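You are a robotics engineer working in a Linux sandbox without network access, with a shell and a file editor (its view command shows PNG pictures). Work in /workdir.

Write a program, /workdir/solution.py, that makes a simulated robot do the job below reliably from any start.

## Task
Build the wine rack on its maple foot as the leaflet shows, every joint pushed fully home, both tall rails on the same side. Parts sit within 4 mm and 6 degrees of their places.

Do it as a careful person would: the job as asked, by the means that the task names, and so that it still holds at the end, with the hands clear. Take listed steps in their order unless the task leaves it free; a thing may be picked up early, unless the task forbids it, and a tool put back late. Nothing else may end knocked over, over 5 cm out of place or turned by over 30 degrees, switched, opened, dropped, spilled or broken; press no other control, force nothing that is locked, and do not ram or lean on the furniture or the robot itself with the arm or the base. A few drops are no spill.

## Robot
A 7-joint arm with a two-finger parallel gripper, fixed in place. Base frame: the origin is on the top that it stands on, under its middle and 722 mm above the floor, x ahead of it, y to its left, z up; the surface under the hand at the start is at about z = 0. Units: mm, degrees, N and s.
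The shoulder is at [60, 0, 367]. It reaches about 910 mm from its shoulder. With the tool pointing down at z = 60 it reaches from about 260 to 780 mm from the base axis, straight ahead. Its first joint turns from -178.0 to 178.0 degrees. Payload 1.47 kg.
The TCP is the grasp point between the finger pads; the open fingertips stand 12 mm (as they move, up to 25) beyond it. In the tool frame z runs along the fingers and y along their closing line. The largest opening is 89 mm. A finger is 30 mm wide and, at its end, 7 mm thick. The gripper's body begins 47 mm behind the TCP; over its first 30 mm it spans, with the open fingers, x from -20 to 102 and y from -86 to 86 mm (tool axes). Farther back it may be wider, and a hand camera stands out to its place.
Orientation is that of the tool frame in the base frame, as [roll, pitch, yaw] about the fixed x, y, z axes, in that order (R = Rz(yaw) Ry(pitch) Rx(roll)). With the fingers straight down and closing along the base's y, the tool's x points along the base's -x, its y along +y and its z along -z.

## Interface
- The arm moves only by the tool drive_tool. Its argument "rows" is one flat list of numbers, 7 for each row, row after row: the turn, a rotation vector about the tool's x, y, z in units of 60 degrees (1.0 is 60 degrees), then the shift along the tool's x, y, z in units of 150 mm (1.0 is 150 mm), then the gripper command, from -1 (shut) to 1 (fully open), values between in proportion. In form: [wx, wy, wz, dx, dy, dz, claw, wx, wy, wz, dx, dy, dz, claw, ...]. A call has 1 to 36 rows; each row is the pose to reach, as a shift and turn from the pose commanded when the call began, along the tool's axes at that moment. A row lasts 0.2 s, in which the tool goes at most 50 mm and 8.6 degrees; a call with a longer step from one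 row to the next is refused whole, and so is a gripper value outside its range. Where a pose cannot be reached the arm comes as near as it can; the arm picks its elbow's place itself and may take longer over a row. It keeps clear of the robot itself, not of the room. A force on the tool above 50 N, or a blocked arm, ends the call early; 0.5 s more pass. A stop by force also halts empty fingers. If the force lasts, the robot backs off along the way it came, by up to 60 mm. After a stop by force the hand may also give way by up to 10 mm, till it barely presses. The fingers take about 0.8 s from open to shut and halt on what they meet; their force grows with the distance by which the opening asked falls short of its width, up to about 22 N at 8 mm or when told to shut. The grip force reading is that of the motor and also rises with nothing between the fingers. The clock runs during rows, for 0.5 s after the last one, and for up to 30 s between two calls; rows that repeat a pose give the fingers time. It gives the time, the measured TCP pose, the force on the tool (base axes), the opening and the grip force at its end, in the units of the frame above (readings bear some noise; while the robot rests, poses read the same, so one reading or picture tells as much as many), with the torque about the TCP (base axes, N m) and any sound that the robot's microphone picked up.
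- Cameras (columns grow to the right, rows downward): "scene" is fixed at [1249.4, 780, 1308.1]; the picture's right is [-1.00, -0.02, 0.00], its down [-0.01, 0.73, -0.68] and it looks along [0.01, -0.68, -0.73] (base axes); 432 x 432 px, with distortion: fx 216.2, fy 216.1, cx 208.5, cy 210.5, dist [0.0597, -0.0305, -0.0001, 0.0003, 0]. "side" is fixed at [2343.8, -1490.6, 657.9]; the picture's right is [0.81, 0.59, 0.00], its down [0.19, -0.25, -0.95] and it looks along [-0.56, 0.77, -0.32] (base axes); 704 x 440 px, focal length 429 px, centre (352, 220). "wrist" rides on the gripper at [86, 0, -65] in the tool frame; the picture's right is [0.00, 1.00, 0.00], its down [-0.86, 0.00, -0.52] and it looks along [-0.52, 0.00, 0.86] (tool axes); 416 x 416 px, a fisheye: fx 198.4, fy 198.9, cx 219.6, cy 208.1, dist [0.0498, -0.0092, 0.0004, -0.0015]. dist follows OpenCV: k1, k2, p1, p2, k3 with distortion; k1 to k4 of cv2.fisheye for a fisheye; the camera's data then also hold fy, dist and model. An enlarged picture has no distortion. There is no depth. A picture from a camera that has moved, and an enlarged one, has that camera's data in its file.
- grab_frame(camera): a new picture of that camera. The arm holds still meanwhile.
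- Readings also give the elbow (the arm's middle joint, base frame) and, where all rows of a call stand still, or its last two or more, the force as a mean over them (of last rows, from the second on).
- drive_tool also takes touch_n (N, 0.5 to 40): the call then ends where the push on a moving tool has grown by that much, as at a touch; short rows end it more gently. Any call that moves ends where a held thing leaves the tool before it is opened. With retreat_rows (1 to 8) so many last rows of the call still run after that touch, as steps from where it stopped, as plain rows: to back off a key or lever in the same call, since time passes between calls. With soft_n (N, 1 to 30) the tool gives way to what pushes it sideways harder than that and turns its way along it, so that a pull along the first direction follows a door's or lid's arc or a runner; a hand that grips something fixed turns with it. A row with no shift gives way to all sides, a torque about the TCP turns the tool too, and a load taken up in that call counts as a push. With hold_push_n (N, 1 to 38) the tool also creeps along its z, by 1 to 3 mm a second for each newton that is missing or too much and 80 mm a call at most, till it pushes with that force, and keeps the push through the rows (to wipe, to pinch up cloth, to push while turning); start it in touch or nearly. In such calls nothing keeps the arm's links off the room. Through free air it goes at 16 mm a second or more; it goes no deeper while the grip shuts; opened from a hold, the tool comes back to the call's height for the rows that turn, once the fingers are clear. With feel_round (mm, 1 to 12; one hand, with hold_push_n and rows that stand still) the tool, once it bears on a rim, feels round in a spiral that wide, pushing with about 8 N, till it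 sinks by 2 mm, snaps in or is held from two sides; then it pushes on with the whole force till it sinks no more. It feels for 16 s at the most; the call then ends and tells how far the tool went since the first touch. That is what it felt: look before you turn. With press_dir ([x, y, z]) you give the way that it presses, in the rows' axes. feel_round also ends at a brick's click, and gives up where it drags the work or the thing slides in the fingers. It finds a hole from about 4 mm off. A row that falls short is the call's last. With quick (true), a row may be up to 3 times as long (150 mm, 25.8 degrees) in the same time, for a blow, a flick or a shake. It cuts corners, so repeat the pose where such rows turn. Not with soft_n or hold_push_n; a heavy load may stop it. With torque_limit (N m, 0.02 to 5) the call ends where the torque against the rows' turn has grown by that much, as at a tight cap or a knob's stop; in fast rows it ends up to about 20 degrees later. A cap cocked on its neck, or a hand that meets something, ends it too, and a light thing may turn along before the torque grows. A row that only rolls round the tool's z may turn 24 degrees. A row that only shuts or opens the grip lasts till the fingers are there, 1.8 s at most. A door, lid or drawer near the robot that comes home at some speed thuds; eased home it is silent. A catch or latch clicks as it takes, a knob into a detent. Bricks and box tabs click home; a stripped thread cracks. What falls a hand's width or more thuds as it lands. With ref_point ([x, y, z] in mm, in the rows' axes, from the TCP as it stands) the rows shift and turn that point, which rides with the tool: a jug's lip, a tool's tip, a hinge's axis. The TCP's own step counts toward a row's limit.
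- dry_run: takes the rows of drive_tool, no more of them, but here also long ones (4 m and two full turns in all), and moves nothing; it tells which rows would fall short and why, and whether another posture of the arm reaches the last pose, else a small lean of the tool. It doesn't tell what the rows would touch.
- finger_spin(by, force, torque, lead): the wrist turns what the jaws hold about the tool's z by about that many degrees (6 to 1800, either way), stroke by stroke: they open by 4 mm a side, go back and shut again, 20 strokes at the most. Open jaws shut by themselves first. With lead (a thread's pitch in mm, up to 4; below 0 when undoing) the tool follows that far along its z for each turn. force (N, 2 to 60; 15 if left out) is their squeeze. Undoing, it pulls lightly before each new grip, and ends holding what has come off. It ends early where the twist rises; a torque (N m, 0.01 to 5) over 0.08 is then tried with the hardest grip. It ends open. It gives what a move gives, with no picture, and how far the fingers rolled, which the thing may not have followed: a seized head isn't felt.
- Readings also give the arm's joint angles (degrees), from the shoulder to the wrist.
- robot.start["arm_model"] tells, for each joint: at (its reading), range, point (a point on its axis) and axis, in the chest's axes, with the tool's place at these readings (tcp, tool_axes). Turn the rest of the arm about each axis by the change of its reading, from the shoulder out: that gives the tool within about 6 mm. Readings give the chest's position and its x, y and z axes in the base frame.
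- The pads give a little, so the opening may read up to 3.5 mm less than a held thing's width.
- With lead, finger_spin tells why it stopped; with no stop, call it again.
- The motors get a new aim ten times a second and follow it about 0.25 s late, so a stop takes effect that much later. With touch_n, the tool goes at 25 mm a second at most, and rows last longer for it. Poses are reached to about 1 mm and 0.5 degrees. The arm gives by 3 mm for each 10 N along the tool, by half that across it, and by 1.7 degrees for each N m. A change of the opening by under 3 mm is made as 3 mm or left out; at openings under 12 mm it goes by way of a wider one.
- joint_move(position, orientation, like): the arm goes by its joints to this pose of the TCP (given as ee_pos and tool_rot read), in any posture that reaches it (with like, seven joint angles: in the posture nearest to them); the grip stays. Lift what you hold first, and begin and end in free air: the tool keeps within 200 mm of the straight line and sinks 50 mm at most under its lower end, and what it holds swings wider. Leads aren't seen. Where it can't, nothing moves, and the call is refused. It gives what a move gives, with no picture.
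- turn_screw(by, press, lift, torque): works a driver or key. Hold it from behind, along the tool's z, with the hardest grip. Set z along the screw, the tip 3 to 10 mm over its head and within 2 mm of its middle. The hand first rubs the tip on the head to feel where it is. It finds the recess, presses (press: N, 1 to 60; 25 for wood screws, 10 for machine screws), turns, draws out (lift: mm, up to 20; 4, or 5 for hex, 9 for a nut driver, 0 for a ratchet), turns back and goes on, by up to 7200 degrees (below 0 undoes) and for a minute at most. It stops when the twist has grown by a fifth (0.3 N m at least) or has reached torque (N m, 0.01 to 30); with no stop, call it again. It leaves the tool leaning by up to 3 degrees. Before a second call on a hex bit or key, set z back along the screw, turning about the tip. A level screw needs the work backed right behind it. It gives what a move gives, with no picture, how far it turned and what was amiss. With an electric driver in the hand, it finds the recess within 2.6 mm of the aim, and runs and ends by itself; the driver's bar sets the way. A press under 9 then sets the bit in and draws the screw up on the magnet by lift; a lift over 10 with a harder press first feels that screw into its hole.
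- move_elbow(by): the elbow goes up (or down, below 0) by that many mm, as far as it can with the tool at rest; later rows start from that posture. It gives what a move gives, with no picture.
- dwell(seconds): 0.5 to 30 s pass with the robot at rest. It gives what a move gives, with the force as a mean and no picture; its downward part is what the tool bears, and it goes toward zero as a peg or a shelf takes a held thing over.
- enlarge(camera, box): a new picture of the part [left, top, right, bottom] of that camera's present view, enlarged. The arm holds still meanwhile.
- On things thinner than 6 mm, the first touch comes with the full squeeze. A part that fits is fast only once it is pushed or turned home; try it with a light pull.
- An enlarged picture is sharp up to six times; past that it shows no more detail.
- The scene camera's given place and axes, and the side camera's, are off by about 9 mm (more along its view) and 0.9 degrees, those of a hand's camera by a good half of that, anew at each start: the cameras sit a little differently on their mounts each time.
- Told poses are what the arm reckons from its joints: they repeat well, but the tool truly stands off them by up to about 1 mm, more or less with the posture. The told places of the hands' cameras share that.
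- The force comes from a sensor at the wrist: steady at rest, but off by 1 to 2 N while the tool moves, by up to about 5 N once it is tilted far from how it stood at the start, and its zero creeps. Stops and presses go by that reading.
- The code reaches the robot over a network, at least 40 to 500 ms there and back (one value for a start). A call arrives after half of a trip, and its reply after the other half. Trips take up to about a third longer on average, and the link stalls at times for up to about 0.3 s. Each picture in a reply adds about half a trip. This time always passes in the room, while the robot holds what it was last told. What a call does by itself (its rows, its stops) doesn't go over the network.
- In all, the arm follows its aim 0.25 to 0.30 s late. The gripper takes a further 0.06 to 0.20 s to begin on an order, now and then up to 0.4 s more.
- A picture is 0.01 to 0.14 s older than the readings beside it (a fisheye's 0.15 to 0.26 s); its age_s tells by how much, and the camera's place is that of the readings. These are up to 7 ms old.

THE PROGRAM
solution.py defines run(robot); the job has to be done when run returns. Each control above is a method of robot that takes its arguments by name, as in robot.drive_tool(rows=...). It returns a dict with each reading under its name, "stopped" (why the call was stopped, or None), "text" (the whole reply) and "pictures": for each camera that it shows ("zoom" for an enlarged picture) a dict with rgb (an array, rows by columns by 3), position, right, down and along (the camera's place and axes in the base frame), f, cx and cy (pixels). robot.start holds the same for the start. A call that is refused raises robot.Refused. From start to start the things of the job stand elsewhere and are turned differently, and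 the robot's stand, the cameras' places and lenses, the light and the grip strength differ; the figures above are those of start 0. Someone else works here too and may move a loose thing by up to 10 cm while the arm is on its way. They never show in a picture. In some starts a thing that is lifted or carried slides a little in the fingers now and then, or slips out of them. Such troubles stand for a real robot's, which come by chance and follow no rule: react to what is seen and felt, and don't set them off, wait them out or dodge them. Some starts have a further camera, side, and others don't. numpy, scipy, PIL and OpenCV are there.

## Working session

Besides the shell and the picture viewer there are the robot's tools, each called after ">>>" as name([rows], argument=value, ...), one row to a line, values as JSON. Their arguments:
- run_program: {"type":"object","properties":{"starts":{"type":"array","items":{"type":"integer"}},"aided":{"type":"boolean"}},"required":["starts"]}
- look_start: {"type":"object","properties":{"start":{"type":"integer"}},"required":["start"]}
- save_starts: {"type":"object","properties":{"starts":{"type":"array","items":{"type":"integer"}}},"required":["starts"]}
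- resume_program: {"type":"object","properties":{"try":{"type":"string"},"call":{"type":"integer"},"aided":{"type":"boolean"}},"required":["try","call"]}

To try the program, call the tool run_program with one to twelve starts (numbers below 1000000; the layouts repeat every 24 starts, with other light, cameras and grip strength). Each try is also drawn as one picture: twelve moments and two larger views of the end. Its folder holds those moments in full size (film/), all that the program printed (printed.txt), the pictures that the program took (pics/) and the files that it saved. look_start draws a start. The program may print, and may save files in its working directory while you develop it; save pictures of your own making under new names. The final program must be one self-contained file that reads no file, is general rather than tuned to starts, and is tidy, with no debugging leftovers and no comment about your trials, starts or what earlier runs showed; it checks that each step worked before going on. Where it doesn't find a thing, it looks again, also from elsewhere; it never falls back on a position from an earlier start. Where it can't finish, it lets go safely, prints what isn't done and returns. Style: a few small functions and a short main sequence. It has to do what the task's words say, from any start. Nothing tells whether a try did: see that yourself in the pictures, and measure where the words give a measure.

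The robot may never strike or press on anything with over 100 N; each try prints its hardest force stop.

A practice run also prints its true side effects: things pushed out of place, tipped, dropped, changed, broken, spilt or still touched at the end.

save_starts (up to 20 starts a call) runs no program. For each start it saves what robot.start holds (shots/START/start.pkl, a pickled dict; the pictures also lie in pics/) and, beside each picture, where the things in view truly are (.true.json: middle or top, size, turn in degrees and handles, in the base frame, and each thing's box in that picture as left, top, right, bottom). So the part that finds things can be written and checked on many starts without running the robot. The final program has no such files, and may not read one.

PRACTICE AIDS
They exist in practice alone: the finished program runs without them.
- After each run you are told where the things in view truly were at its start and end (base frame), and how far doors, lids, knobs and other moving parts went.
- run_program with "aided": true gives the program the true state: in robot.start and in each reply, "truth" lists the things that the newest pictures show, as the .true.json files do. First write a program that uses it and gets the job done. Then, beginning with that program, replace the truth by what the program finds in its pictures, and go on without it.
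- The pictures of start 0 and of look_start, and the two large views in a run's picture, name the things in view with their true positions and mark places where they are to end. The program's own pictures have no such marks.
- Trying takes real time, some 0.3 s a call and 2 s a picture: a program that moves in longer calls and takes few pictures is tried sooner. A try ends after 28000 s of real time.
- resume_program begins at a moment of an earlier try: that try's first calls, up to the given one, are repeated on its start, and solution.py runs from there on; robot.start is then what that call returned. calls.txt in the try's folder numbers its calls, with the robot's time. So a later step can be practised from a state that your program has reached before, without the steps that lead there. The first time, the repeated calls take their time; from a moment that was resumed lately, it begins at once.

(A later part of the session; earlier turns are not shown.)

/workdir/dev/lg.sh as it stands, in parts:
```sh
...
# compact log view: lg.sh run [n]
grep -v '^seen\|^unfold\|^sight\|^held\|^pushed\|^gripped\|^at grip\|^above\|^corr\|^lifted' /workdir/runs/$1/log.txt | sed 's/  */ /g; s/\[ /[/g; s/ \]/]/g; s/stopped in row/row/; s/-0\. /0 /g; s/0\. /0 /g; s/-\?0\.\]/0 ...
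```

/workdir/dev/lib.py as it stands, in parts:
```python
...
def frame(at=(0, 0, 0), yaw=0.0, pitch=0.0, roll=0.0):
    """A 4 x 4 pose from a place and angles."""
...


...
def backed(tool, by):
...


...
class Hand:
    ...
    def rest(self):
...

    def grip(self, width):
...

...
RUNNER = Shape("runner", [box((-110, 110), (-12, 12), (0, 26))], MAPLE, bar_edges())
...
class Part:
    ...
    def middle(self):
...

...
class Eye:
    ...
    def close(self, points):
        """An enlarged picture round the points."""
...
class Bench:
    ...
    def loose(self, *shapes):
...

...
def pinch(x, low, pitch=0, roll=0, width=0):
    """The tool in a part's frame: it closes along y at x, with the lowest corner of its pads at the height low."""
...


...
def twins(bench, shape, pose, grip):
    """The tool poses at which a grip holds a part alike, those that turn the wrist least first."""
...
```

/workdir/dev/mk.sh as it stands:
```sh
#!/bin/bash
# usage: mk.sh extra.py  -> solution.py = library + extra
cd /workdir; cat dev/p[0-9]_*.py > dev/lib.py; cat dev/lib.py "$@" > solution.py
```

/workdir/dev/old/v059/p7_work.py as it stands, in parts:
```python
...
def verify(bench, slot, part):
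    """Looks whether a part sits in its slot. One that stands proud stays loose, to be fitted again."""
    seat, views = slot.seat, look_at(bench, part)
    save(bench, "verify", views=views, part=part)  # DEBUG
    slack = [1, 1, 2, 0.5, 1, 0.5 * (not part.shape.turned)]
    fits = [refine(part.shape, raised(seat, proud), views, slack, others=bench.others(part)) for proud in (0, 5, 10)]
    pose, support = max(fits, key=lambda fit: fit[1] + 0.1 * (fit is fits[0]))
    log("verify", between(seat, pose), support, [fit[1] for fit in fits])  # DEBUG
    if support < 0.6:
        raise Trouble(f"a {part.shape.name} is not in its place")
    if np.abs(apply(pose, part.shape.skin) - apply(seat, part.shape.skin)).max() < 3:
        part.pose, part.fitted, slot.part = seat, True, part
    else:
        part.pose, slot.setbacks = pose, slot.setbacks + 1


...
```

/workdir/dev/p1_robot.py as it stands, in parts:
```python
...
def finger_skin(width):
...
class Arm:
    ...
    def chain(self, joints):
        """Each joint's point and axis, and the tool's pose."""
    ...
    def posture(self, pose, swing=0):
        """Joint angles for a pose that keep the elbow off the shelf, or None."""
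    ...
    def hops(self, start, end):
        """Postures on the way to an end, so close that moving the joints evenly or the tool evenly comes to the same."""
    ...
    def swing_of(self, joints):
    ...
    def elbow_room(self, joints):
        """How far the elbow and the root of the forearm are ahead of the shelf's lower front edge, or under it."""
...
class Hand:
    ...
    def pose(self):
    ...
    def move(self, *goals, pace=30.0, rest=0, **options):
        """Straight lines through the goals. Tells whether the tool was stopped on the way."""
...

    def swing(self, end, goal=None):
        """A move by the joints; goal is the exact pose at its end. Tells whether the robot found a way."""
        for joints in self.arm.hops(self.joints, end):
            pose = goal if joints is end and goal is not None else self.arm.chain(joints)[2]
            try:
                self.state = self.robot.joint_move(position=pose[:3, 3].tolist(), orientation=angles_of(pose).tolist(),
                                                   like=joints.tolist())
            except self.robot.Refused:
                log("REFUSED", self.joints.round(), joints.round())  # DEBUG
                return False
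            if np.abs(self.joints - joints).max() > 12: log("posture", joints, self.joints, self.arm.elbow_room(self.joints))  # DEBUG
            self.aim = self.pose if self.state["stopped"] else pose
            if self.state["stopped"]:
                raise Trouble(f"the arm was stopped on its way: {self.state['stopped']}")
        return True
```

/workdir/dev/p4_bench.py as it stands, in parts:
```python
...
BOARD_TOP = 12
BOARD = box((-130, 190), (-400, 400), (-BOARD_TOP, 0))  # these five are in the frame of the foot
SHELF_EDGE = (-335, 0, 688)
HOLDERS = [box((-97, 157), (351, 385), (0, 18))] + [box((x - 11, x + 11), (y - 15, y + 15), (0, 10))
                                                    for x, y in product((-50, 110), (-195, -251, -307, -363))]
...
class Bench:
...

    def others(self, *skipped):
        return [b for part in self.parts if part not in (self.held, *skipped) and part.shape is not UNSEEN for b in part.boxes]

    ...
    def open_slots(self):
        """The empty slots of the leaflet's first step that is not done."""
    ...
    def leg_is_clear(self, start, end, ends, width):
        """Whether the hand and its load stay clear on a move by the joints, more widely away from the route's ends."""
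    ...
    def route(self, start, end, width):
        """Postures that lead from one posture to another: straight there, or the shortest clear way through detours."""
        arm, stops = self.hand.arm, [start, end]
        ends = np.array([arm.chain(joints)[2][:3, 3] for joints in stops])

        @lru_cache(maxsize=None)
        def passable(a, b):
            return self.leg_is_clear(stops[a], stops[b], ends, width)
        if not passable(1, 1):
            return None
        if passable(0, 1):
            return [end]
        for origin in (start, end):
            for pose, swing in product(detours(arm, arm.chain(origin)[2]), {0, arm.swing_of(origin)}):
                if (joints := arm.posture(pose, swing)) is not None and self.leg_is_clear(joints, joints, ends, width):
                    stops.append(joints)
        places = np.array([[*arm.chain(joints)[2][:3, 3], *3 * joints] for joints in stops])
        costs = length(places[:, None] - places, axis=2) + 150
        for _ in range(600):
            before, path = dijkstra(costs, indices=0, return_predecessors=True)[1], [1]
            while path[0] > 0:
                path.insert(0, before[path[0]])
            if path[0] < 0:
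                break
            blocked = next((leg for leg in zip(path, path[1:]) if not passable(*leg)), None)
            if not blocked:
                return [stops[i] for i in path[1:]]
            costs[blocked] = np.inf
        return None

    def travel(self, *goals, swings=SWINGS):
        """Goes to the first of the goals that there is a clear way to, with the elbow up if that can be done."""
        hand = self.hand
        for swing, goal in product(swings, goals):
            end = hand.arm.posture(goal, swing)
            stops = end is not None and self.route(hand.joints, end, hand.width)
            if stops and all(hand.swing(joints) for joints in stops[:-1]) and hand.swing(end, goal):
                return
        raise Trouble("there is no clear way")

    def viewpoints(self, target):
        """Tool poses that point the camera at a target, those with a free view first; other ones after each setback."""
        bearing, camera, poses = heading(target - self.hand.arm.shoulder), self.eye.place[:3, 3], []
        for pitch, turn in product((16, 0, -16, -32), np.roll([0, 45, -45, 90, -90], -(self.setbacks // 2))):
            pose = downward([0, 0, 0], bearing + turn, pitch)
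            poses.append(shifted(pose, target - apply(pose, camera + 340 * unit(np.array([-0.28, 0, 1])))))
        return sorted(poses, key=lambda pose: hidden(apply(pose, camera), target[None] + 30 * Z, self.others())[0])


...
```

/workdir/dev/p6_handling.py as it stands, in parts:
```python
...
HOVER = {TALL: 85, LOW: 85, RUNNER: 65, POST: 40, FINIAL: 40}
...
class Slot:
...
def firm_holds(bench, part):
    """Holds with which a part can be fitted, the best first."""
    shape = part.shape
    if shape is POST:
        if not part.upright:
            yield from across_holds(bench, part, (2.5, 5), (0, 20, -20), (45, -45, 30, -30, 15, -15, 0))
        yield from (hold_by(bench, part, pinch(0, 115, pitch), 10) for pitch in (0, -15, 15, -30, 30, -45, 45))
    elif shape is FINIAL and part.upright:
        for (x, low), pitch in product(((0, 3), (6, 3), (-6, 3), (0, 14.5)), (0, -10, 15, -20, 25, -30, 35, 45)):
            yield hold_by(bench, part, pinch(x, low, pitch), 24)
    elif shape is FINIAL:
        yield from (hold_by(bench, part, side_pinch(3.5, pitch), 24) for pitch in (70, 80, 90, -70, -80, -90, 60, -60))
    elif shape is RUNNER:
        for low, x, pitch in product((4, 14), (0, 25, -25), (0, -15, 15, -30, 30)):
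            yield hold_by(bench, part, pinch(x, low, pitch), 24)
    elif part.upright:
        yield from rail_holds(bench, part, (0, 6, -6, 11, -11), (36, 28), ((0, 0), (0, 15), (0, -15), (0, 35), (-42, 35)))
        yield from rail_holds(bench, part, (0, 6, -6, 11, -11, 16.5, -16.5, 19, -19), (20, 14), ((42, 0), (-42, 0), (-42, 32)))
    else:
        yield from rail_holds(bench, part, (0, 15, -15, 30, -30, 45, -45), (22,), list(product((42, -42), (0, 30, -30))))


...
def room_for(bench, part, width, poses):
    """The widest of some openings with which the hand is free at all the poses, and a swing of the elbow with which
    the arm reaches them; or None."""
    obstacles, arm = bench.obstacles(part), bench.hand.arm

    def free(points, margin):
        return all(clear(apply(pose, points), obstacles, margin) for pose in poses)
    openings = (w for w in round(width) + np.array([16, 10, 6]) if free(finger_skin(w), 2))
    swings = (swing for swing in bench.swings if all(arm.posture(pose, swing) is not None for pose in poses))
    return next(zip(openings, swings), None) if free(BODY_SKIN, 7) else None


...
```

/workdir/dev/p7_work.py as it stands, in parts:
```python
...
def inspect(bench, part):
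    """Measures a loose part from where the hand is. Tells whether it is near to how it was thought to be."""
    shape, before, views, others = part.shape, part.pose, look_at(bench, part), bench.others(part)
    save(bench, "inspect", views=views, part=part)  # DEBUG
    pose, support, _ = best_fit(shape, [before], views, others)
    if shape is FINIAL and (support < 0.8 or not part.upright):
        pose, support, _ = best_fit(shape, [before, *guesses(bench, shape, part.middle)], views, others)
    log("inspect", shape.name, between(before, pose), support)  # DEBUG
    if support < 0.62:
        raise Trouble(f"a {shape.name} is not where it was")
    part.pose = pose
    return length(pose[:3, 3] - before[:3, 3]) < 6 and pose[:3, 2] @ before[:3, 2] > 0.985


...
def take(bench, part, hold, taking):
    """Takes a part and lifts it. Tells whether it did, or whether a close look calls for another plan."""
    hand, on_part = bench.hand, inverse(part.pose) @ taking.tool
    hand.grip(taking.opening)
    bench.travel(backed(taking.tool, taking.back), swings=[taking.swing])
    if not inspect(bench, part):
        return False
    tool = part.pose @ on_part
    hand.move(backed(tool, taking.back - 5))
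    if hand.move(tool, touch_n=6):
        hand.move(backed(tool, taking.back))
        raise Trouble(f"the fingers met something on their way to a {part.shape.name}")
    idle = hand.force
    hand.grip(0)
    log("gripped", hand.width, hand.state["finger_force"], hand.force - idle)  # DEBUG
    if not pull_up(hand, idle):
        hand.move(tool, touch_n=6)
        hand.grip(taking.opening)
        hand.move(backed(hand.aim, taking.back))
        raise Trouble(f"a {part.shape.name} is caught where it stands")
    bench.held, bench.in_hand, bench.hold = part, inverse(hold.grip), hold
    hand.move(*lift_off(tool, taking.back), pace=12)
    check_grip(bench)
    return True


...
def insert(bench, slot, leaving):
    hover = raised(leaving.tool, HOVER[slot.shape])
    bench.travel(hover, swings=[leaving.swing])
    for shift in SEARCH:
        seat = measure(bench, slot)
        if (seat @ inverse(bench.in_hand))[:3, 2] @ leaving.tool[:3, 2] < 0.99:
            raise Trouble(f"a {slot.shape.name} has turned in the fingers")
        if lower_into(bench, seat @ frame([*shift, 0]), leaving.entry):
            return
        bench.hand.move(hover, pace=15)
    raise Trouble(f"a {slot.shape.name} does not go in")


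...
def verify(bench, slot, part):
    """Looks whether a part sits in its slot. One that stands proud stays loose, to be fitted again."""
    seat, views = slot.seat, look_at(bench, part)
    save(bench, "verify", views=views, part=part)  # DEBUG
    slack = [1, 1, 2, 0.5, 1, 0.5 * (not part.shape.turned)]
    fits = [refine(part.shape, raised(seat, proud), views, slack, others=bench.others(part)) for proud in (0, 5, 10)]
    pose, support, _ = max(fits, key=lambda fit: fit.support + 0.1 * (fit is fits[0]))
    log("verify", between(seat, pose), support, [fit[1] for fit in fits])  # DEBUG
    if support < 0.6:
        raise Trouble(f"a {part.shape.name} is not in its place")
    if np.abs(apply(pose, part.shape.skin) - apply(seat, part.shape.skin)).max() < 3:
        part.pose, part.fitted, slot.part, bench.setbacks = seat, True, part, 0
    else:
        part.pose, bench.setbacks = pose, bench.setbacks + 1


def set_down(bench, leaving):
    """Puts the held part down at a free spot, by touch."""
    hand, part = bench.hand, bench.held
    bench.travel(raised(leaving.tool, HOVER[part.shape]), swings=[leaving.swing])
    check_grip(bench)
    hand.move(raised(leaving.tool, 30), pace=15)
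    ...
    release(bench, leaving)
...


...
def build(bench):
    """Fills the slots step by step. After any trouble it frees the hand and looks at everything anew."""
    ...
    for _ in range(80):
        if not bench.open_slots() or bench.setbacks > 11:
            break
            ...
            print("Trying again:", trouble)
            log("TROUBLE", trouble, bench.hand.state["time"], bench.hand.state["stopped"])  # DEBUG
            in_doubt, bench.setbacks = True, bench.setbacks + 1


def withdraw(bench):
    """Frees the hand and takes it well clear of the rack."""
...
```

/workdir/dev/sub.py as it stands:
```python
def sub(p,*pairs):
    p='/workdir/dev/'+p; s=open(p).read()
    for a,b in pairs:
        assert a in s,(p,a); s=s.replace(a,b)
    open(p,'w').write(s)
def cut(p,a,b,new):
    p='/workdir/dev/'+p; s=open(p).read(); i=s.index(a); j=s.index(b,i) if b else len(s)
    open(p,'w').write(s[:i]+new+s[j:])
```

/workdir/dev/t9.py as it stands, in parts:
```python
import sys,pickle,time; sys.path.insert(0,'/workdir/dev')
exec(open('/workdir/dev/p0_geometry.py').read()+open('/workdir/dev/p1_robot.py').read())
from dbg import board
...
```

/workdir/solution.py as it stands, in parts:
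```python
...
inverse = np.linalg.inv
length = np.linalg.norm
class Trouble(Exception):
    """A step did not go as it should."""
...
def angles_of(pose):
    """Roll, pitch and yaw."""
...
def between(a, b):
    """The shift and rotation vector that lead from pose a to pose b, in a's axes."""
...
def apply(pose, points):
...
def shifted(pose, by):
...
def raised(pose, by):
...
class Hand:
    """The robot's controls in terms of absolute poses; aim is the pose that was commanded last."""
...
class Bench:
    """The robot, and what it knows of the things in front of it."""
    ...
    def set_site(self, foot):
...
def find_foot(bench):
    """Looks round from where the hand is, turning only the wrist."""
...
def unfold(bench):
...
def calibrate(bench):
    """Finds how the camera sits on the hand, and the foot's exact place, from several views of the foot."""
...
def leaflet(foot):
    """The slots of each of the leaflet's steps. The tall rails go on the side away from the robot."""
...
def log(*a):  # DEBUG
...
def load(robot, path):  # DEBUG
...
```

```bash
cd /workdir/dev; python - <<'EOF'
from sub import *
cut('p1_robot.py','    def swing(self, end',None,'''    def hop(self, joints, pose, gently):
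        """Gentle moves are made by rows, but only where the elbow has room to stray."""
        if gently and all(self.arm.elbow_room(ends) > 90 and not self.arm.swing_of(ends) for ends in (self.joints, joints)):
            self.move(pose, pace=18)
            log("gentle", (self.joints - joints).round(), self.arm.elbow_room(joints), self.arm.elbow_room(self.joints))  # DEBUG
        else:
            self.state = self.robot.joint_move(position=pose[:3, 3].tolist(), orientation=angles_of(pose).tolist(), like=joints.tolist())
            self.aim = self.pose if self.state["stopped"] else pose
        if self.state["stopped"]:
            raise Trouble(f"the arm was stopped on its way: {self.state['stopped']}")

    def swing(self, end, goal=None, gently=False):
        """Goes to a posture, in which goal is the tool's exact pose. Tells whether the robot found a way."""
        try:
            for joints in self.arm.hops(self.joints, end):
                self.hop(joints, goal if joints is end and goal is not None else self.arm.chain(joints)[2], gently)
                if abs(self.arm.elbow_room(self.joints) - self.arm.elbow_room(joints)) > 12: log("posture", joints, self.joints, self.arm.elbow_room(joints), self.arm.elbow_room(self.joints))  # DEBUG
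        except self.robot.Refused:
            log("REFUSED", self.joints.round(), joints.round())  # DEBUG
            return False
        return True


''')
sub('p4_bench.py',('''        hand = self.hand
        for swing, goal in product(swings, goals):''','''        hand, gently = self.hand, self.held and self.held.shape.turned
        for swing, goal in product(swings, goals):'''),
('all(hand.swing(joints) for joints in stops[:-1]) and hand.swing(end, goal)','all(hand.swing(joints, None, gently) for joints in stops[:-1]) and hand.swing(end, goal, gently)'),
('''        costs = length(places[:, None] - places, axis=2) + 150
''','''        costs = length(places[:, None] - places, axis=2) + 150
        if self.held:
            costs += 5 * length(self.inward(places[:, :3]), axis=1)
'''),
('''    def others(self, *skipped):''','''    def inward(self, at):
        """The shifts that bring places in from the table's edges, to where a thing that falls stays on it."""
        local = apply(inverse(self.site), at)
        return (np.minimum(local, INLAND) - local) @ self.site[:3, :3].T

    def others(self, *skipped):'''),
('''    def viewpoints(self''','''    def carry(self, goal, swing):
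        """Brings the load to a goal; one that could roll is first brought in from the table's edges."""
        hand = self.hand
        inland = shifted(hand.aim, self.inward(hand.aim[:3, 3]))
        joints, ends = hand.arm.posture(inland), np.array([hand.aim[:3, 3]])
        if self.held.shape.turned and joints is not None and length(between(hand.aim, inland)) > 25:
            if self.leg_is_clear(hand.joints, joints, ends, hand.width):
                hand.swing(joints, inland, True)
        self.travel(goal, swings=[swing])

    def viewpoints(self'''),
('# these five are','# these are'),('''SHELF_EDGE = (-335, 0, 688)
''','''SHELF_EDGE, INLAND = (-335, 0, 688), (50, 270, np.inf)
'''))
sub('p7_work.py',('''    bench.travel(hover, swings=[leaving.swing])
    for shift''','''    bench.carry(hover, leaving.swing)
    for shift'''),('bench.travel(raised(leaving.tool, HOVER[part.shape]), swings=[leaving.swing])','bench.carry(raised(leaving.tool, HOVER[part.shape]), leaving.swing)'),
('part.pose, part.fitted, slot.part, bench.setbacks = seat, True, part, 0','part.pose, part.fitted, slot.part = seat, True, part\n        bench.setbacks, bench.parked = 0, []'),
('if not bench.open_slots() or bench.setbacks > 11:','if not bench.open_slots() or bench.setbacks > 11 or len(bench.parked) > 8:'),
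('''log("TROUBLE", trouble, bench.hand.state["time"], bench.hand.state["stopped"])''','''log("TROUBLE", bench.hand.state["time"], apply(inverse(bench.site), bench.hand.pose[:3, 3]).round(), trouble)'''))
sub('p6_handling.py',('''        for low, x, pitch in product((4, 14), (0, 25, -25), (0, -15, 15, -30, 30)):''','''        for low, x, pitch in product((4, 14, 17), (0, 25, -25), (0, -15, 15, -30, 30)):'''),
('''    openings = (w for w in round(width) + np.array([16, 10, 6]) if free(finger_skin(w), 2))''','''    openings = (round(width) + more for more, margin in ((16, 2), (10, 2), (6, 2), (4, 1)) if free(finger_skin(round(width) + more), margin))'''))
EOF
cat > e12.py <<'EOF'
def run(robot):
    bench, more = load(robot, PATH); bench.setbacks, bench.parked = 0, []
    try:
        build(bench)
        withdraw(bench)
    except Trouble as trouble:
        print("Not done:", trouble, bench.hand.state["time"], bench.hand.state["stopped"])
    print("open:", [slot.shape.name for step in bench.steps for slot in step if not slot.part])
EOF
cat > rs.sh <<'EOF'
#!/bin/bash
# rs.sh RUN TIME [main]: build a solution that goes on from the first 'fit' checkpoint at or after TIME; prints the call number
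cd /workdir; f=$(ls runs/$1/*_fit.pkl | awk -F/ -v t=$2 '{split($3,a,"_"); if (a[1]+0>=t) {print; exit}}'); t=$(basename $f | cut -d_ -f1)
dev/mk.sh ${3:-dev/e12.py}; echo "PATH = '/workdir/$f'" >> solution.py
echo $f $(awk -v t=$t '$2<=t+0.06{n=$1} END{print "call",n}' runs/$1/calls.txt)
EOF
chmod +x rs.sh; ./rs.sh 065_start21 500
```

```text
runs/065_start21/0528.1_fit.pkl call 344
```

>>> resume_program(try="065_start21", call=344)

```text
start 21: the program ran to its end; ended at 1703 s after 732 calls; force stops 0; side effects: none; picture: runs/067_start21/film.png
truly, at the start (base frame, mm): tall notched rail middle [375.0, -585.0, 45.0], turned 180.0 degrees; low scalloped rail middle [375.0, -641.0, 35.0], turned 180.0 degrees; notched maple runner middle [375.0, -200.0, 25.0], turned 90.0 degrees; tall notched rail middle [375.0, -697.0, 45.0], turned 180.0 degrees; low scalloped rail middle [375.0, -753.0, 35.0], turned 180.0 degrees; notched maple runner middle [375.0, -143.0, 25.0], turned 90.0 degrees; turned walnut post middle [480.0, -22.0, 89.0], turned 90.0 degrees; red finial middle [221.0, -161.0, 27.0], turned 0.0 degrees; turned walnut post middle [410.0, -22.0, 89.0], turned 90.0 degrees; red finial middle [525.0, -161.0, 27.0], turned -150.0 degrees; turned walnut post middle [340.0, -22.0, 89.0], turned 90.0 degrees; red finial middle [160.0, -110.0, 12.0], turned 165.0 degrees; turned walnut post middle [270.0, -22.0, 89.0], turned 90.0 degrees; red finial middle [344.0, -97.0, 27.0], turned -164.0 degrees; maple rack foot middle [345.0, -390.0, 25.0], turned 90.0 degrees; wine rack parts board middle [375.0, -390.0, 15.0], turned 90.0 degrees
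truly, at the end (base frame, mm): tall notched rail middle [405.0, -390.0, 166.0], turned -90.0 degrees; low scalloped rail middle [285.0, -390.0, 35.0], turned -90.0 degrees; notched maple runner middle [345.0, -521.0, 146.0], turned 90.0 degrees; tall notched rail middle [405.0, -390.0, 45.0], turned 90.0 degrees; low scalloped rail middle [285.0, -391.0, 156.0], turned -90.0 degrees; notched maple runner middle [345.0, -261.0, 146.0], turned 90.0 degrees; turned walnut post middle [438.0, -521.0, 97.0], turned 31.0 degrees; red finial middle [253.0, -520.0, 174.0], turned -30.0 degrees; turned walnut post middle [438.0, -260.0, 97.0], turned 59.0 degrees; red finial middle [439.0, -521.0, 174.0], turned -150.0 degrees; turned walnut post middle [252.0, -521.0, 97.0], turned 31.0 degrees; red finial middle [252.0, -261.0, 174.0], turned 165.0 degrees; turned walnut post middle [252.0, -261.0, 97.0], turned 30.0 degrees; red finial middle [438.0, -260.0, 174.0], turned -166.0 degrees; maple rack foot middle [345.0, -390.0, 25.0], turned 90.0 degrees; wine rack parts board middle [375.0, -390.0, 15.0], turned 90.0 degrees
Trying again: the fingers met something on their way to a runner
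Trying again: the fingers met something on their way to a runner
Trying again: the fingers met something on their way to a runner
Trying again: the fingers met something on their way to a runner
Trying again: the fingers met something on their way to a runner
Trying again: the fingers met something on their way to a runner
Trying again: the fingers met something on their way to a runner
Trying again: the fingers met something on their way to a runner
Trying again: the fingers met something on their way to a finial
open: []
```

```bash
cd /workdir/dev; grep -v "^seen\|^rack\|^swarm\|fit \|^pushed\|^support" ../runs/067_start21/log.txt | sed 's/  */ /g; s/\[ /[/g; s/ \]/]/g; s/stopped in row/row/; s/-0\. /0 /g; s/0\. /0 /g' | cut -c1-135 | awk '!/^lifted/ || ++n%3==0' | head -130
```

```text
===== runner [355.44 -177.35 24.4] True [0 0 -41.5 0 0 -0.] 28 55 0 40 55 0 572.7
inspect runner [0.1 -0.22 0.03 0 0.23 -0.02] 0.94
TROUBLE 600.9 [10 212. 96.] the fingers met something on their way to a runner
===== runner [355.74 -177.44 24.78] True [0 0 -41.5 0 0 -0.] 28 55 0 40 55 0 646.5
inspect runner [-0.08 -0.19 -0.4 -0.05 0.32 -0.05] 0.94
TROUBLE 673.2 [11. 213. 96.] the fingers met something on their way to a runner
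===== runner [355.7 -177.24 24.87] True [25. 0 -41.5 0 0 -0.] 28 55 0 40 55 0 721.1
inspect runner [-0.38 -0.4 -0.21 -0.01 0.29 -0.02] 0.93
TROUBLE 750.2 [34. 212. 96.] the fingers met something on their way to a runner
===== runner [355.72 -177.24 24.93] True [25. 0 -41.5 0 0 0.] 28 55 0 40 55 0 798.2
inspect runner [-0.36 -0.28 -0.24 0.01 0.35 -0.01] 0.93
TROUBLE 829.8 [34. 213. 95.] the fingers met something on their way to a runner
===== runner [355.57 -177.29 24.45] True [-25. 0 -41.5 0 0 -0.] 28 55 0 40 55 0 877.6
inspect runner [-0.08 -0.47 0.13 0.01 0.32 -0.11] 0.96
TROUBLE 910.5 [-16. 213. 96.] the fingers met something on their way to a runner
===== runner [355.57 -177.52 24.54] True [-25. 0 -41.5 0 0 0.] 28 55 0 40 55 0 956.0
inspect runner [0.17 -0.15 -0.1 -0.01 0.16 -0.04] 0.96
TROUBLE 990.8 [-16. 213. 96.] the fingers met something on their way to a runner
===== runner [355.47 -177.31 24.43] True [25. 0 -41.5 0 0 -0.] 28 55 0 40 55 0 1031.7
inspect runner [0.15 -0.27 0.03 -0.01 0.19 -0.01] 0.93
TROUBLE 1063.7 [35. 212. 96.] the fingers met something on their way to a runner
===== runner [375.85 -143.15 24.56] True [0 0 -41.5 0 0 -0.] 28 55 0 40 55 0 1105.7
inspect runner [0.1 0.08 -0.27 0.02 0.3 0.01] 0.96
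TROUBLE 1141.0 [31. 247. 96.] the fingers met something on their way to a runner
===== runner [355.51 -177.65 24.27] True [25.56 0 -44.55 0 15. -0.] 28 55 0 40 55 0 1178.1
inspect runner [0.08 0.15 0.17 0.03 0.18 -0.01] 0.96
gripped 23.9 28.3 [-0.2 0.3 0.1]
in hand [0.37 0.14 0.38 -0.02 0.03 -0.12] 0.94 [0.2 0.15 0.59 -0.02 0.4 -0.13] 0.93 23.9
down -0.24 [0.45 1.04 0.37 -0.24 -0.13 0.1] [-1.6 1.7 6.1] 23.9 None
verify [-0.6 0.15 -0.58 -0.06 0.39 -0.07] 0.96 [0.9597701149425287, 0.7934782608695652, 0.5243243243243243]
===== runner [375.98 -143.28 24.2] True [-0.56 0 -31.55 0 -15. -0.] 34 55 0 40 55 0 1242.5
inspect runner [-0.4 0.42 0.1 -0.02 0.15 -0.04] 0.95
gripped 23.9 27.8 [0.1 -0.1 0.]
in hand [0.4 0.2 0.71 0 0.05 -0.07] 0.93 [0.36 0.2 0.66 -0.01 0.08 -0.07] 0.93 23.9
down 0.02 [0.74 0.39 -0.22 0 -0.05 0.01] [-1.1 0.8 0.4] 23.9 row 2: 
verify [-0.52 -0.01 -0.17 0.02 0 -0.07] 0.96 [0.96045197740113, 0.7252747252747253, 0.39790575916230364]
----- tall rail [373.17 -683.05 28.16] False [-39.96 -18.53 -33.3 -89.44 11.77 -11.77] 83 55 0 83 55 0 1283.1
inspect tall rail [0.48 0.68 -0.42 -0.12 -0.05 -0.1] 0.91
gripped 65.9 27.7 [-0.2 -0.4 0.1]
lifted 65.9 [0 -0.2 -1.4] 21.93 22.0 1304.3
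set down [-0.67 0.24 -0.2 -0.02 0.2 0.06] [-1.4 1.3 0.7]
inspect tall rail [0.35 -0.46 0.02 0.15 -0.01 -0.32] 0.89
===== tall rail [345.19 -390.33 165.76] False [-39.81 -4.6 -72.34 45.22 -22.22 -168.77] 31 55 0 31 55 0 1319.6
inspect tall rail [-0.42 -1.06 0.71 -0.18 -0.28 0.04] 0.91
gripped 15.3 28.0 [-0.4 1.5 7.2]
in hand [0.8 0.74 -0.09 0 -0.03 -0.32] 0.92 [1.22 0.72 -0.88 0 -0.48 -0.31] 0.92 12.0
entered [0.03 -0.04 -0.35 0.01 0.03 0.16] [-0.3 0.6 -2.4] None
down 0.22 [0.59 -0.84 0.09 0.06 -0.07 0.07] [-0.7 0.9 -1.1] 12.0 row 1: 
verify [-0.29 0.1 0.46 0 0.03 0.06] 0.97 [0.972972972972973, 0.963963963963964, 0.7410714285714286]
===== low rail [374.45 -752.54 34.21] True [-44.81 -5.03 -54.54 -16.07 31.78 -4.61] 32 55 0 32 55 0 1368.8
inspect low rail [0.06 -0.38 1.48 -0.13 -0.3 0.04] 0.85
gripped 12.7 27.8 [-2.7 12.6 4.1]
in hand [0.49 -0.05 1.17 0.05 -0.04 -0.03] 0.89 [0.02 -0.05 2.02 0.04 0.11 -0.03] 0.93 12.0
entered [0.25 0.13 -0.83 -0.08 0.04 0.06] [-0.9 0.7 -0.3] None
down -0.76 [-0.85 0.03 0.37 -0.02 0.14 -0.03] [-2.1 2.1 7.3] 12.0 None
verify [-0.19 -0.24 0.55 0.17 0.27 -0.09] 0.97 [0.9673202614379085, 0.7834394904458599, 0.7777777777777778]
===== finial [524.98 -161.78 27.19] True [0 0 -27.5 0 0 15.] 40 55 0 40 55 0 1417.9
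inspect finial [-0.18 0.69 -0.72 0.01 0.09 -0.] 0.94
gripped 23.9 28.2 [0 0 0.1]
lifted 23.9 [-0.2 -0.2 -0.3] 22.02 22.0 1440.3
gentle [2. 0 -2. 0 2. 0 -1.] 198.18 199.8
gentle [3. 0 -5. 0 4. 0 -2.] 177.99 178.15
in hand [-0.5 -0.01 0.04 0.01 0 -0.] 0.98 [-0.63 0 1.38 -0.01 6.75 0.] 0.98 23.9
down -0.13 [0.75 1.17 0.13 -0.09 0.3 0.] [-1.7 2.2 6.6] 23.9 None
verify [-0.21 -0.13 -0.17 0.01 0.18 0.] 0.95 [0.9538461538461539, 0.953125, 0.23076923076923078]
===== finial [344.14 -96.92 27.] True [0 0 -27.5 0 0 15.] 40 55 0 34 55 0 1458.9
inspect finial [-0.57 -0.01 -0.54 -0.01 0.1 0.] 0.95
gripped 23.7 28.3 [0 0 0.]
in hand [-0.65 0.12 0.46 -0.01 0 -0.] 0.96 [-0.17 0.08 -0.9 0 -8.31 0.] 0.97 23.7
down 0.22 [0.98 0.47 -0.22 0.09 0 0.1] [-1. 1.3 0.6] 23.7 row 1: 
verify [-0.04 0.07 -0.03 -0.03 0.18 0.] 0.95 [0.9538461538461539, 0.9538461538461539, 0.26153846153846155]
===== finial [221.1 -160.43 27.24] True [-0.62 0 -31.15 0 -20 0.] 40 55 0 30 55 0 1496.3
inspect finial [-0.82 -0.44 -0.8 -0.01 0.05 0.] 0.96
gripped 23.9 28.3 [0.2 0 -0.1]
gentle [7. 0 -8. 0 1. 0 -1.] 111.22 111.1
gentle [8. 0 -10 0 3. 0 -2.] 127.87 132.25
gentle [15. 2. -21. 0 11. -1. -7.] 134.07 140.75
in hand [-0.51 0.43 0.73 0 0 0.] 0.93 [-0.71 0.43 0.71 0 0.44 -0.] 0.94 23.9
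down 0.58 [0.36 -0.12 -0.74 -0.09 0.1 0.03] [-1.2 0.9 0.8] 23.9 row 1: 
verify [-0.19 0.32 -0.13 -0.01 0.09 0.] 0.93 [0.9285714285714286, 0.373134328358209, 0.38235294117647056]
----- finial [160.01 -108.64 11.43] False [-19.72 2.19 -14.94 80.99 46.87 46.6] 49 55 0 49 55 0 1539.4
inspect finial [-0.28 -0.36 -0.4 0.22 -0.17 -0.] 0.95
gripped 29.5 28.1 [0 0 0.]
lifted 29.5 [-0.1 -0.1 -0.3] 22.03 22.0 1561.9
gentle [-3. 0 3. 0 0 0 0.] 102.15 102.87
gentle [-5. 0 4. 0 -3. 1. 2.] 206.13 205.36
set down [0.15 -0.44 -0.9 0.09 0 0.02] [-0.6 0.9 0.1]
inspect finial [2.27 0.92 0.43 -0.22 -0.71 0.] 0.95
===== finial [466.56 -138.35 22.75] False [-13.59 13.59 -28.74 23.51 56.77 -40.73] 40 55 0 40 55 0 1579.5
inspect finial [-0.25 -0.11 -0.93 -0.01 0.34 45.] 0.95
TROUBLE 1595.7 [143. 194. 58.] the fingers met something on their way to a finial
===== finial [466.26 -138.43 22.91] False [-19.22 0 -28.74 0 60 -0.] 40 55 0 40 55 0 1643.8
inspect finial [0.17 0.38 -1.47 0.7 -0.07 -0.] 0.95
gripped 23.2 28.2 [0.2 0.2 0.3]
gentle [2. 0 -2. 0 1. 0 -1.] 209.31 210.54
gentle [3. 0 -3. 0 1. 0 -1.] 199.72 200.51
gentle [5. 0 -5. 0 0 0 -0.] 92.45 94.07
in hand [0.84 -0.01 0.03 -0.02 -0.01 -0.] 0.95 [2.87 0.01 2.64 0 -11.72 0.] 0.95 23.2
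down -1.19 [-0.82 0.56 0.96 0.09 0.01 -0.02] [-1.5 0.5 1.9] 23.2 row 1: 
verify [-0.15 0.06 0.05 -0.01 0.04 0.] 0.95 [0.9523809523809523, 0.9523809523809523, 0.359375]
```

```bash
cd /workdir/dev; python - <<'EOF'
from sub import *
sub('p7_work.py',('''    part.pose = pose
    return length''','''    part.pose = pose @ frame(yaw=-between(before, pose)[5] * shape.turned)
    return length'''),
('''    if hand.move(tool, touch_n=6):
''','''    if hand.move(tool, touch_n=6):
        log("met", between(tool, hand.pose), hand.force, hand.width, hand.state["moment"])  # DEBUG
'''))
EOF
cat > e11.py <<'EOF'
def run(robot):
    b, more = load(robot, PATH); h = b.hand
    part = min(b.loose(RUNNER), key=lambda p: p.middle[1])
    tool = twins(b, RUNNER, part.pose, pinch(0, 17))[0]; on = inverse(part.pose) @ tool
    h.grip(28); b.travel(backed(tool, 55)); inspect(b, part)
    for w, dy in ((28, 0), (28, 1), (28, -1), (25, 0), (25, 1), (25, -1)):
        h.grip(40); h.grip(w); t = part.pose @ frame([0, dy, 0]) @ on
        h.move(backed(t, 20)); f = h.force; s = h.move(t, touch_n=4)
        print(w, dy, h.width, s, between(t, h.pose), h.force - f, h.state["moment"], part.pose[:3, 1])
        if w == 28 and dy == 0: h.rest(); b.eye.close(apply(h.pose, [[0, -30, 25], [0, 30, 25]]))
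        h.move(backed(t, 20))
EOF
./rs.sh 065_start21 500 dev/e11.py
```

```text
runs/065_start21/0528.1_fit.pkl call 344
```

>>> resume_program(try="065_start21", call=344)

```text
start 21: the program ran to its end; ended at 582 s after 39 calls; force stops 0; side effects: none; picture: runs/068_start21/film.png
truly, at the start (base frame, mm): tall notched rail middle [375.0, -585.0, 45.0], turned 180.0 degrees; low scalloped rail middle [375.0, -641.0, 35.0], turned 180.0 degrees; notched maple runner middle [375.0, -200.0, 25.0], turned 90.0 degrees; tall notched rail middle [375.0, -697.0, 45.0], turned 180.0 degrees; low scalloped rail middle [375.0, -753.0, 35.0], turned 180.0 degrees; notched maple runner middle [375.0, -143.0, 25.0], turned 90.0 degrees; turned walnut post middle [480.0, -22.0, 89.0], turned 90.0 degrees; red finial middle [221.0, -161.0, 27.0], turned 0.0 degrees; turned walnut post middle [410.0, -22.0, 89.0], turned 90.0 degrees; red finial middle [525.0, -161.0, 27.0], turned -150.0 degrees; turned walnut post middle [340.0, -22.0, 89.0], turned 90.0 degrees; red finial middle [160.0, -110.0, 12.0], turned 165.0 degrees; turned walnut post middle [270.0, -22.0, 89.0], turned 90.0 degrees; red finial middle [344.0, -97.0, 27.0], turned -164.0 degrees; maple rack foot middle [345.0, -390.0, 25.0], turned 90.0 degrees; wine rack parts board middle [375.0, -390.0, 15.0], turned 90.0 degrees
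truly, at the end (base frame, mm): tall notched rail middle [373.0, -683.0, 28.0], turned -180.0 degrees; low scalloped rail middle [285.0, -390.0, 35.0], turned -90.0 degrees; notched maple runner middle [355.0, -178.0, 25.0], turned 90.0 degrees; tall notched rail middle [405.0, -390.0, 45.0], turned 90.0 degrees; low scalloped rail middle [375.0, -753.0, 35.0], turned 180.0 degrees; notched maple runner middle [375.0, -142.0, 25.0], turned 90.0 degrees; turned walnut post middle [438.0, -520.0, 97.0], turned 30.0 degrees; red finial middle [221.0, -161.0, 27.0], turned 0.0 degrees; turned walnut post middle [437.0, -260.0, 97.0], turned 60.0 degrees; red finial middle [525.0, -161.0, 27.0], turned -150.0 degrees; turned walnut post middle [252.0, -520.0, 97.0], turned 30.0 degrees; turned walnut post middle [251.0, -260.0, 97.0], turned 30.0 degrees; red finial middle [344.0, -97.0, 27.0], turned -164.0 degrees; wine rack parts board middle [375.0, -390.0, 15.0], turned 90.0 degrees; maple rack foot middle [345.0, -390.0, 25.0], turned 90.0 degrees; wine rack leaflet middle [48.0, -410.0, 133.0], turned 94.0 degrees
28 0 28.0 True [-0.2  -0.02 -2.    0.19  0.33 -0.05] [0.2 0.  0.8] [-0.12, -0.07, 0.0] [0. 1. 0.]
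28 1 28.0 True [ 0.17 -0.02 -8.   -0.21 -0.17  0.05] [-0.2 -0.1  0. ] [-0.11, -0.06, 0.01] [0. 1. 0.]
28 -1 28.4 True [ 0.2  -0.72 -2.4  -0.21 -0.07 -0.05] [0.3 0.2 0.9] [-0.07, -0.05, 0.01] [0. 1. 0.]
25 0 25.2 True [ 0.1   0.58 -2.1   0.29 -0.07 -0.05] [ 0.  -0.2  0.6] [-0.1, -0.04, 0.01] [0. 1. 0.]
25 1 25.2 True [-0.04 -0.22 -9.6  -0.11 -0.17 -0.05] [ 0.1 -0.2  0.4] [-0.09, -0.06, 0.01] [0. 1. 0.]
25 -1 25.2 True [ 0.4  -0.22 -2.4  -0.01  0.23 -0.05] [-0.2 -0.2  0.7] [-0.06, -0.06, 0.0] [0. 1. 0.]
```

```bash
cd /workdir/dev; python - <<'EOF'
from sub import *
sub('p7_work.py',('''    if hand.move(tool, touch_n=6):
''','''    if hand.move(tool, touch_n=6) and length(between(tool, hand.pose)[:3]) > 3:
'''))
EOF
cat > chaos.py <<'EOF'
def chaos(bench, odds, most=3):
    rng, hop, carry, st = np.random.default_rng(int(abs(bench.hand.pose[0, 3]) * 1000 + bench.hand.state["time"] * 10)), Hand.hop, Bench.carry, dict(n=0, left=None)
    def my_carry(self, goal, swing):
        st["left"] = None
        if st["n"] < most and rng.random() < odds.get(self.held.shape.name.split()[-1], 0):
            st["left"] = rng.uniform(0.02, 1) * length(goal[:3, 3] - self.hand.aim[:3, 3])
        carry(self, goal, swing); st["left"] = None
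    def my_hop(self, joints, pose, gently):
        d = length(pose[:3, 3] - self.aim[:3, 3])
        if st["left"] is not None and d > st["left"]:
            j = self.joints + (joints - self.joints) * st["left"] / d; st["left"] = None; st["n"] += 1
            hop(self, j, self.arm.chain(j)[2], gently); self.grip(self.width + 12); self.grip(0)
            raise Trouble(f"CHAOS {bench.held.shape.name} {apply(inverse(bench.site), self.pose[:3, 3]).round()}")
        if st["left"] is not None: st["left"] -= d
        hop(self, joints, pose, gently)
    Hand.hop, Bench.carry = my_hop, my_carry
EOF
cat > e13.py <<'EOF'
def run(robot):
    bench = Bench(robot)
    try:
        bench.set_site(find_foot(bench)); unfold(bench); calibrate(bench)
        bench.steps = leaflet(bench.foot)[:STEPS]; chaos(bench, ODDS)
        build(bench)
        withdraw(bench)
    except Trouble as trouble:
        print("Not done:", trouble, bench.hand.state["time"], bench.hand.state["stopped"])
    print("open:", [slot.shape.name for step in bench.steps for slot in step if not slot.part])
EOF
sed -i 's/bench.setbacks > 11/bench.setbacks > PATIENCE/' p7_work.py; sed -i 's/^SEARCH = \(.*\)$/SEARCH, PATIENCE = \1, 11/' p7_work.py
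./mk.sh dev/chaos.py dev/e13.py; echo "ODDS, STEPS, PATIENCE = dict(post=0.6), 2, 3" >> ../solution.py
```

```text
(no output)
```

>>> run_program(starts=[2,4,5,10])

```text
start 2: the program ran to its end; ended at 878 s after 464 calls; force stops 0; side effects: wr post0 on the floor; picture: runs/069_start2/film.png
truly, at the start (base frame, mm): tall notched rail middle [375.0, -585.0, 45.0], turned 180.0 degrees; low scalloped rail middle [375.0, -641.0, 35.0], turned 180.0 degrees; notched maple runner middle [375.0, -200.0, 25.0], turned 90.0 degrees; tall notched rail middle [375.0, -697.0, 45.0], turned 180.0 degrees; low scalloped rail middle [375.0, -753.0, 35.0], turned 180.0 degrees; notched maple runner middle [375.0, -143.0, 25.0], turned 90.0 degrees; turned walnut post middle [480.0, -22.0, 89.0], turned 90.0 degrees; red finial middle [522.0, -10.0, 27.0], turned -174.0 degrees; turned walnut post middle [410.0, -22.0, 89.0], turned 90.0 degrees; red finial middle [239.0, -179.0, 27.0], turned 2.0 degrees; turned walnut post middle [340.0, -22.0, 89.0], turned 90.0 degrees; red finial middle [386.0, -71.0, 27.0], turned 140.0 degrees; turned walnut post middle [270.0, -22.0, 89.0], turned 90.0 degrees; red finial middle [281.0, 22.0, 15.0], turned -147.0 degrees; maple rack foot middle [345.0, -390.0, 25.0], turned 90.0 degrees; wine rack parts board middle [375.0, -390.0, 15.0], turned 90.0 degrees
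truly, at the end (base frame, mm): tall notched rail middle [405.0, -388.0, 45.0], turned 90.0 degrees; low scalloped rail middle [285.0, -388.0, 35.0], turned 90.0 degrees; notched maple runner middle [375.0, -200.0, 25.0], turned 90.0 degrees; tall notched rail middle [375.0, -697.0, 45.0], turned 180.0 degrees; low scalloped rail middle [375.0, -753.0, 35.0], turned 180.0 degrees; notched maple runner middle [375.0, -143.0, 25.0], turned 90.0 degrees; turned walnut post middle [505.0, -381.0, -711.0], turned -64.0 degrees; red finial middle [522.0, -10.0, 27.0], turned -174.0 degrees; turned walnut post middle [438.0, -517.0, 97.0], turned 142.0 degrees; red finial middle [376.0, -626.0, 27.0], turned 59.0 degrees; turned walnut post middle [436.0, -257.0, 97.0], turned 60.0 degrees; red finial middle [386.0, -71.0, 27.0], turned 140.0 degrees; turned walnut post middle [252.0, -518.0, 97.0], turned 15.0 degrees; red finial middle [281.0, 22.0, 15.0], turned -147.0 degrees; maple rack foot middle [344.0, -388.0, 25.0], turned 90.0 degrees; wine rack parts board middle [375.0, -390.0, 15.0], turned 90.0 degrees
Trying again: CHAOS post [187.  79. 206.]
Trying again: CHAOS post [ 98. 328. 187.]
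Trying again: CHAOS post [179.  77. 210.]
Trying again: no post is to be had
Trying again: no post is to be had
Trying again: no post is to be had
Trying again: no post is to be had
open: ['post']

start 4: the program ran to its end; ended at 955 s after 504 calls; force stops 0; side effects: none; picture: runs/069_start4/film.png
truly, at the start (base frame, mm): tall notched rail middle [375.0, -585.0, 45.0], turned 180.0 degrees; low scalloped rail middle [375.0, -641.0, 35.0], turned 180.0 degrees; notched maple runner middle [375.0, -200.0, 25.0], turned 90.0 degrees; tall notched rail middle [375.0, -697.0, 45.0], turned 180.0 degrees; low scalloped rail middle [375.0, -753.0, 35.0], turned 180.0 degrees; notched maple runner middle [375.0, -143.0, 25.0], turned 90.0 degrees; turned walnut post middle [480.0, -22.0, 89.0], turned 90.0 degrees; red finial middle [496.0, -352.0, 27.0], turned -47.0 degrees; turned walnut post middle [410.0, -22.0, 89.0], turned 90.0 degrees; red finial middle [547.0, -11.0, 15.0], turned 22.0 degrees; turned walnut post middle [340.0, -22.0, 89.0], turned 90.0 degrees; red finial middle [518.0, -171.0, 27.0], turned -25.0 degrees; turned walnut post middle [270.0, -22.0, 89.0], turned 90.0 degrees; red finial middle [220.0, -142.0, 27.0], turned 41.0 degrees
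truly, at the end (base frame, mm): tall notched rail middle [405.0, -389.0, 45.0], turned 90.0 degrees; low scalloped rail middle [284.0, -389.0, 35.0], turned 90.0 degrees; notched maple runner middle [375.0, -199.0, 25.0], turned 90.0 degrees; tall notched rail middle [375.0, -697.0, 45.0], turned 180.0 degrees; low scalloped rail middle [375.0, -753.0, 35.0], turned 180.0 degrees; notched maple runner middle [376.0, -68.0, 25.0], turned 90.0 degrees; turned walnut post middle [438.0, -519.0, 97.0], turned 30.0 degrees; red finial middle [496.0, -352.0, 27.0], turned -47.0 degrees; turned walnut post middle [372.0, -227.0, 23.0], turned -90.0 degrees; red finial middle [547.0, -11.0, 15.0], turned 22.0 degrees; turned walnut post middle [437.0, -258.0, 97.0], turned 137.0 degrees; red finial middle [408.0, -138.0, 27.0], turned -39.0 degrees; turned walnut post middle [252.0, -519.0, 97.0], turned 15.0 degrees; red finial middle [220.0, -142.0, 27.0], turned 41.0 degrees; maple rack foot middle [344.0, -389.0, 25.0], turned 90.0 degrees; wine rack parts board middle [375.0, -390.0, 15.0], turned 90.0 degrees
Trying again: CHAOS post [ 95. 146. 189.]
Trying again: CHAOS post [ 81. 193. 222.]
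Trying again: CHAOS post [ 51. 190. 223.]
open: ['post']

start 5: the program ran to its end; ended at 837 s after 511 calls; force stops 0; side effects: wr post0 on the floor; picture: runs/069_start5/film.png
truly, at the start (base frame, mm): tall notched rail middle [608.0, -78.0, 45.0], turned -135.0 degrees; low scalloped rail middle [648.0, -117.0, 35.0], turned -135.0 degrees; notched maple runner middle [336.0, 195.0, 25.0], turned 135.0 degrees; tall notched rail middle [687.0, -157.0, 45.0], turned -135.0 degrees; low scalloped rail middle [727.0, -197.0, 35.0], turned -135.0 degrees; notched maple runner middle [296.0, 235.0, 25.0], turned 135.0 degrees; turned walnut post middle [284.0, 395.0, 89.0], turned 135.0 degrees; red finial middle [505.0, 226.0, 27.0], turned 180.0 degrees; turned walnut post middle [235.0, 345.0, 89.0], turned 135.0 degrees; red finial middle [313.0, 430.0, 27.0], turned -68.0 degrees; turned walnut post middle [185.0, 296.0, 89.0], turned 135.0 degrees; red finial middle [457.0, 255.0, 27.0], turned -15.0 degrees; turned walnut post middle [136.0, 246.0, 89.0], turned 135.0 degrees; red finial middle [419.0, 337.0, 27.0], turned 86.0 degrees; wine rack parts board middle [470.0, 60.0, 15.0], turned 135.0 degrees; maple rack foot middle [449.0, 39.0, 25.0], turned 135.0 degrees
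truly, at the end (base frame, mm): tall notched rail middle [491.0, 82.0, 45.0], turned 135.0 degrees; low scalloped rail middle [406.0, -4.0, 35.0], turned -45.0 degrees; notched maple runner middle [243.0, 289.0, 25.0], turned 135.0 degrees; tall notched rail middle [687.0, -157.0, 45.0], turned -135.0 degrees; low scalloped rail middle [727.0, -197.0, 35.0], turned -135.0 degrees; notched maple runner middle [296.0, 235.0, 25.0], turned 135.0 degrees; turned walnut post middle [688.0, 283.0, -711.0], turned 84.0 degrees; red finial middle [505.0, 226.0, 27.0], turned 180.0 degrees; turned walnut post middle [606.0, 13.0, 97.0], turned 85.0 degrees; red finial middle [313.0, 430.0, 27.0], turned -68.0 degrees; turned walnut post middle [422.0, 197.0, 97.0], turned 105.0 degrees; red finial middle [457.0, 255.0, 27.0], turned -15.0 degrees; turned walnut post middle [474.0, -118.0, 97.0], turned 60.0 degrees; red finial middle [419.0, 337.0, 27.0], turned 86.0 degrees; maple rack foot middle [448.0, 39.0, 25.0], turned 135.0 degrees; wine rack parts board middle [470.0, 60.0, 15.0], turned 135.0 degrees
Trying again: CHAOS post [154. -14. 192.]
Trying again: CHAOS post [135. -37. 194.]
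Trying again: CHAOS post [115. -94. 194.]
Trying again: no post is to be had
Trying again: no post is to be had
Trying again: no post is to be had
Trying again: no post is to be had
open: ['post']

start 10: the program ran to its end; ended at 555 s after 322 calls; force stops 0; side effects: none; picture: runs/069_start10/film.png
truly, at the start (base frame, mm): tall notched rail middle [375.0, -585.0, 45.0], turned 180.0 degrees; low scalloped rail middle [375.0, -641.0, 35.0], turned 180.0 degrees; notched maple runner middle [301.0, -203.0, 25.0], turned 96.0 degrees; tall notched rail middle [375.0, -697.0, 45.0], turned 180.0 degrees; low scalloped rail middle [375.0, -753.0, 35.0], turned 180.0 degrees; notched maple runner middle [375.0, -143.0, 25.0], turned 90.0 degrees; turned walnut post middle [480.0, -22.0, 89.0], turned 90.0 degrees; red finial middle [531.0, -108.0, 27.0], turned -36.0 degrees; turned walnut post middle [410.0, -22.0, 89.0], turned 90.0 degrees; red finial middle [517.0, -229.0, 27.0], turned -102.0 degrees; turned walnut post middle [340.0, -22.0, 89.0], turned 90.0 degrees; red finial middle [552.0, -322.0, 12.0], turned -75.0 degrees; turned walnut post middle [270.0, -22.0, 89.0], turned 90.0 degrees; red finial middle [486.0, -75.0, 27.0], turned 100.0 degrees; wine rack parts board middle [375.0, -390.0, 15.0], turned 90.0 degrees; maple rack foot middle [345.0, -390.0, 25.0], turned 90.0 degrees
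truly, at the end (base frame, mm): tall notched rail middle [404.0, -389.0, 45.0], turned 90.0 degrees; low scalloped rail middle [284.0, -389.0, 35.0], turned 90.0 degrees; notched maple runner middle [301.0, -203.0, 25.0], turned 96.0 degrees; tall notched rail middle [375.0, -697.0, 45.0], turned 180.0 degrees; low scalloped rail middle [375.0, -753.0, 35.0], turned 180.0 degrees; notched maple runner middle [375.0, -143.0, 25.0], turned 90.0 degrees; turned walnut post middle [437.0, -519.0, 97.0], turned 40.0 degrees; red finial middle [531.0, -108.0, 27.0], turned -36.0 degrees; turned walnut post middle [437.0, -259.0, 97.0], turned 69.0 degrees; red finial middle [517.0, -229.0, 27.0], turned -102.0 degrees; turned walnut post middle [251.0, -519.0, 97.0], turned 30.0 degrees; red finial middle [552.0, -322.0, 12.0], turned -75.0 degrees; turned walnut post middle [251.0, -259.0, 97.0], turned 36.0 degrees; red finial middle [486.0, -75.0, 27.0], turned 100.0 degrees; maple rack foot middle [344.0, -389.0, 25.0], turned 90.0 degrees; wine rack parts board middle [375.0, -390.0, 15.0], turned 90.0 degrees
Trying again: CHAOS post [183. 244. 207.]
Trying again: CHAOS post [100. 196. 188.]
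open: []
```

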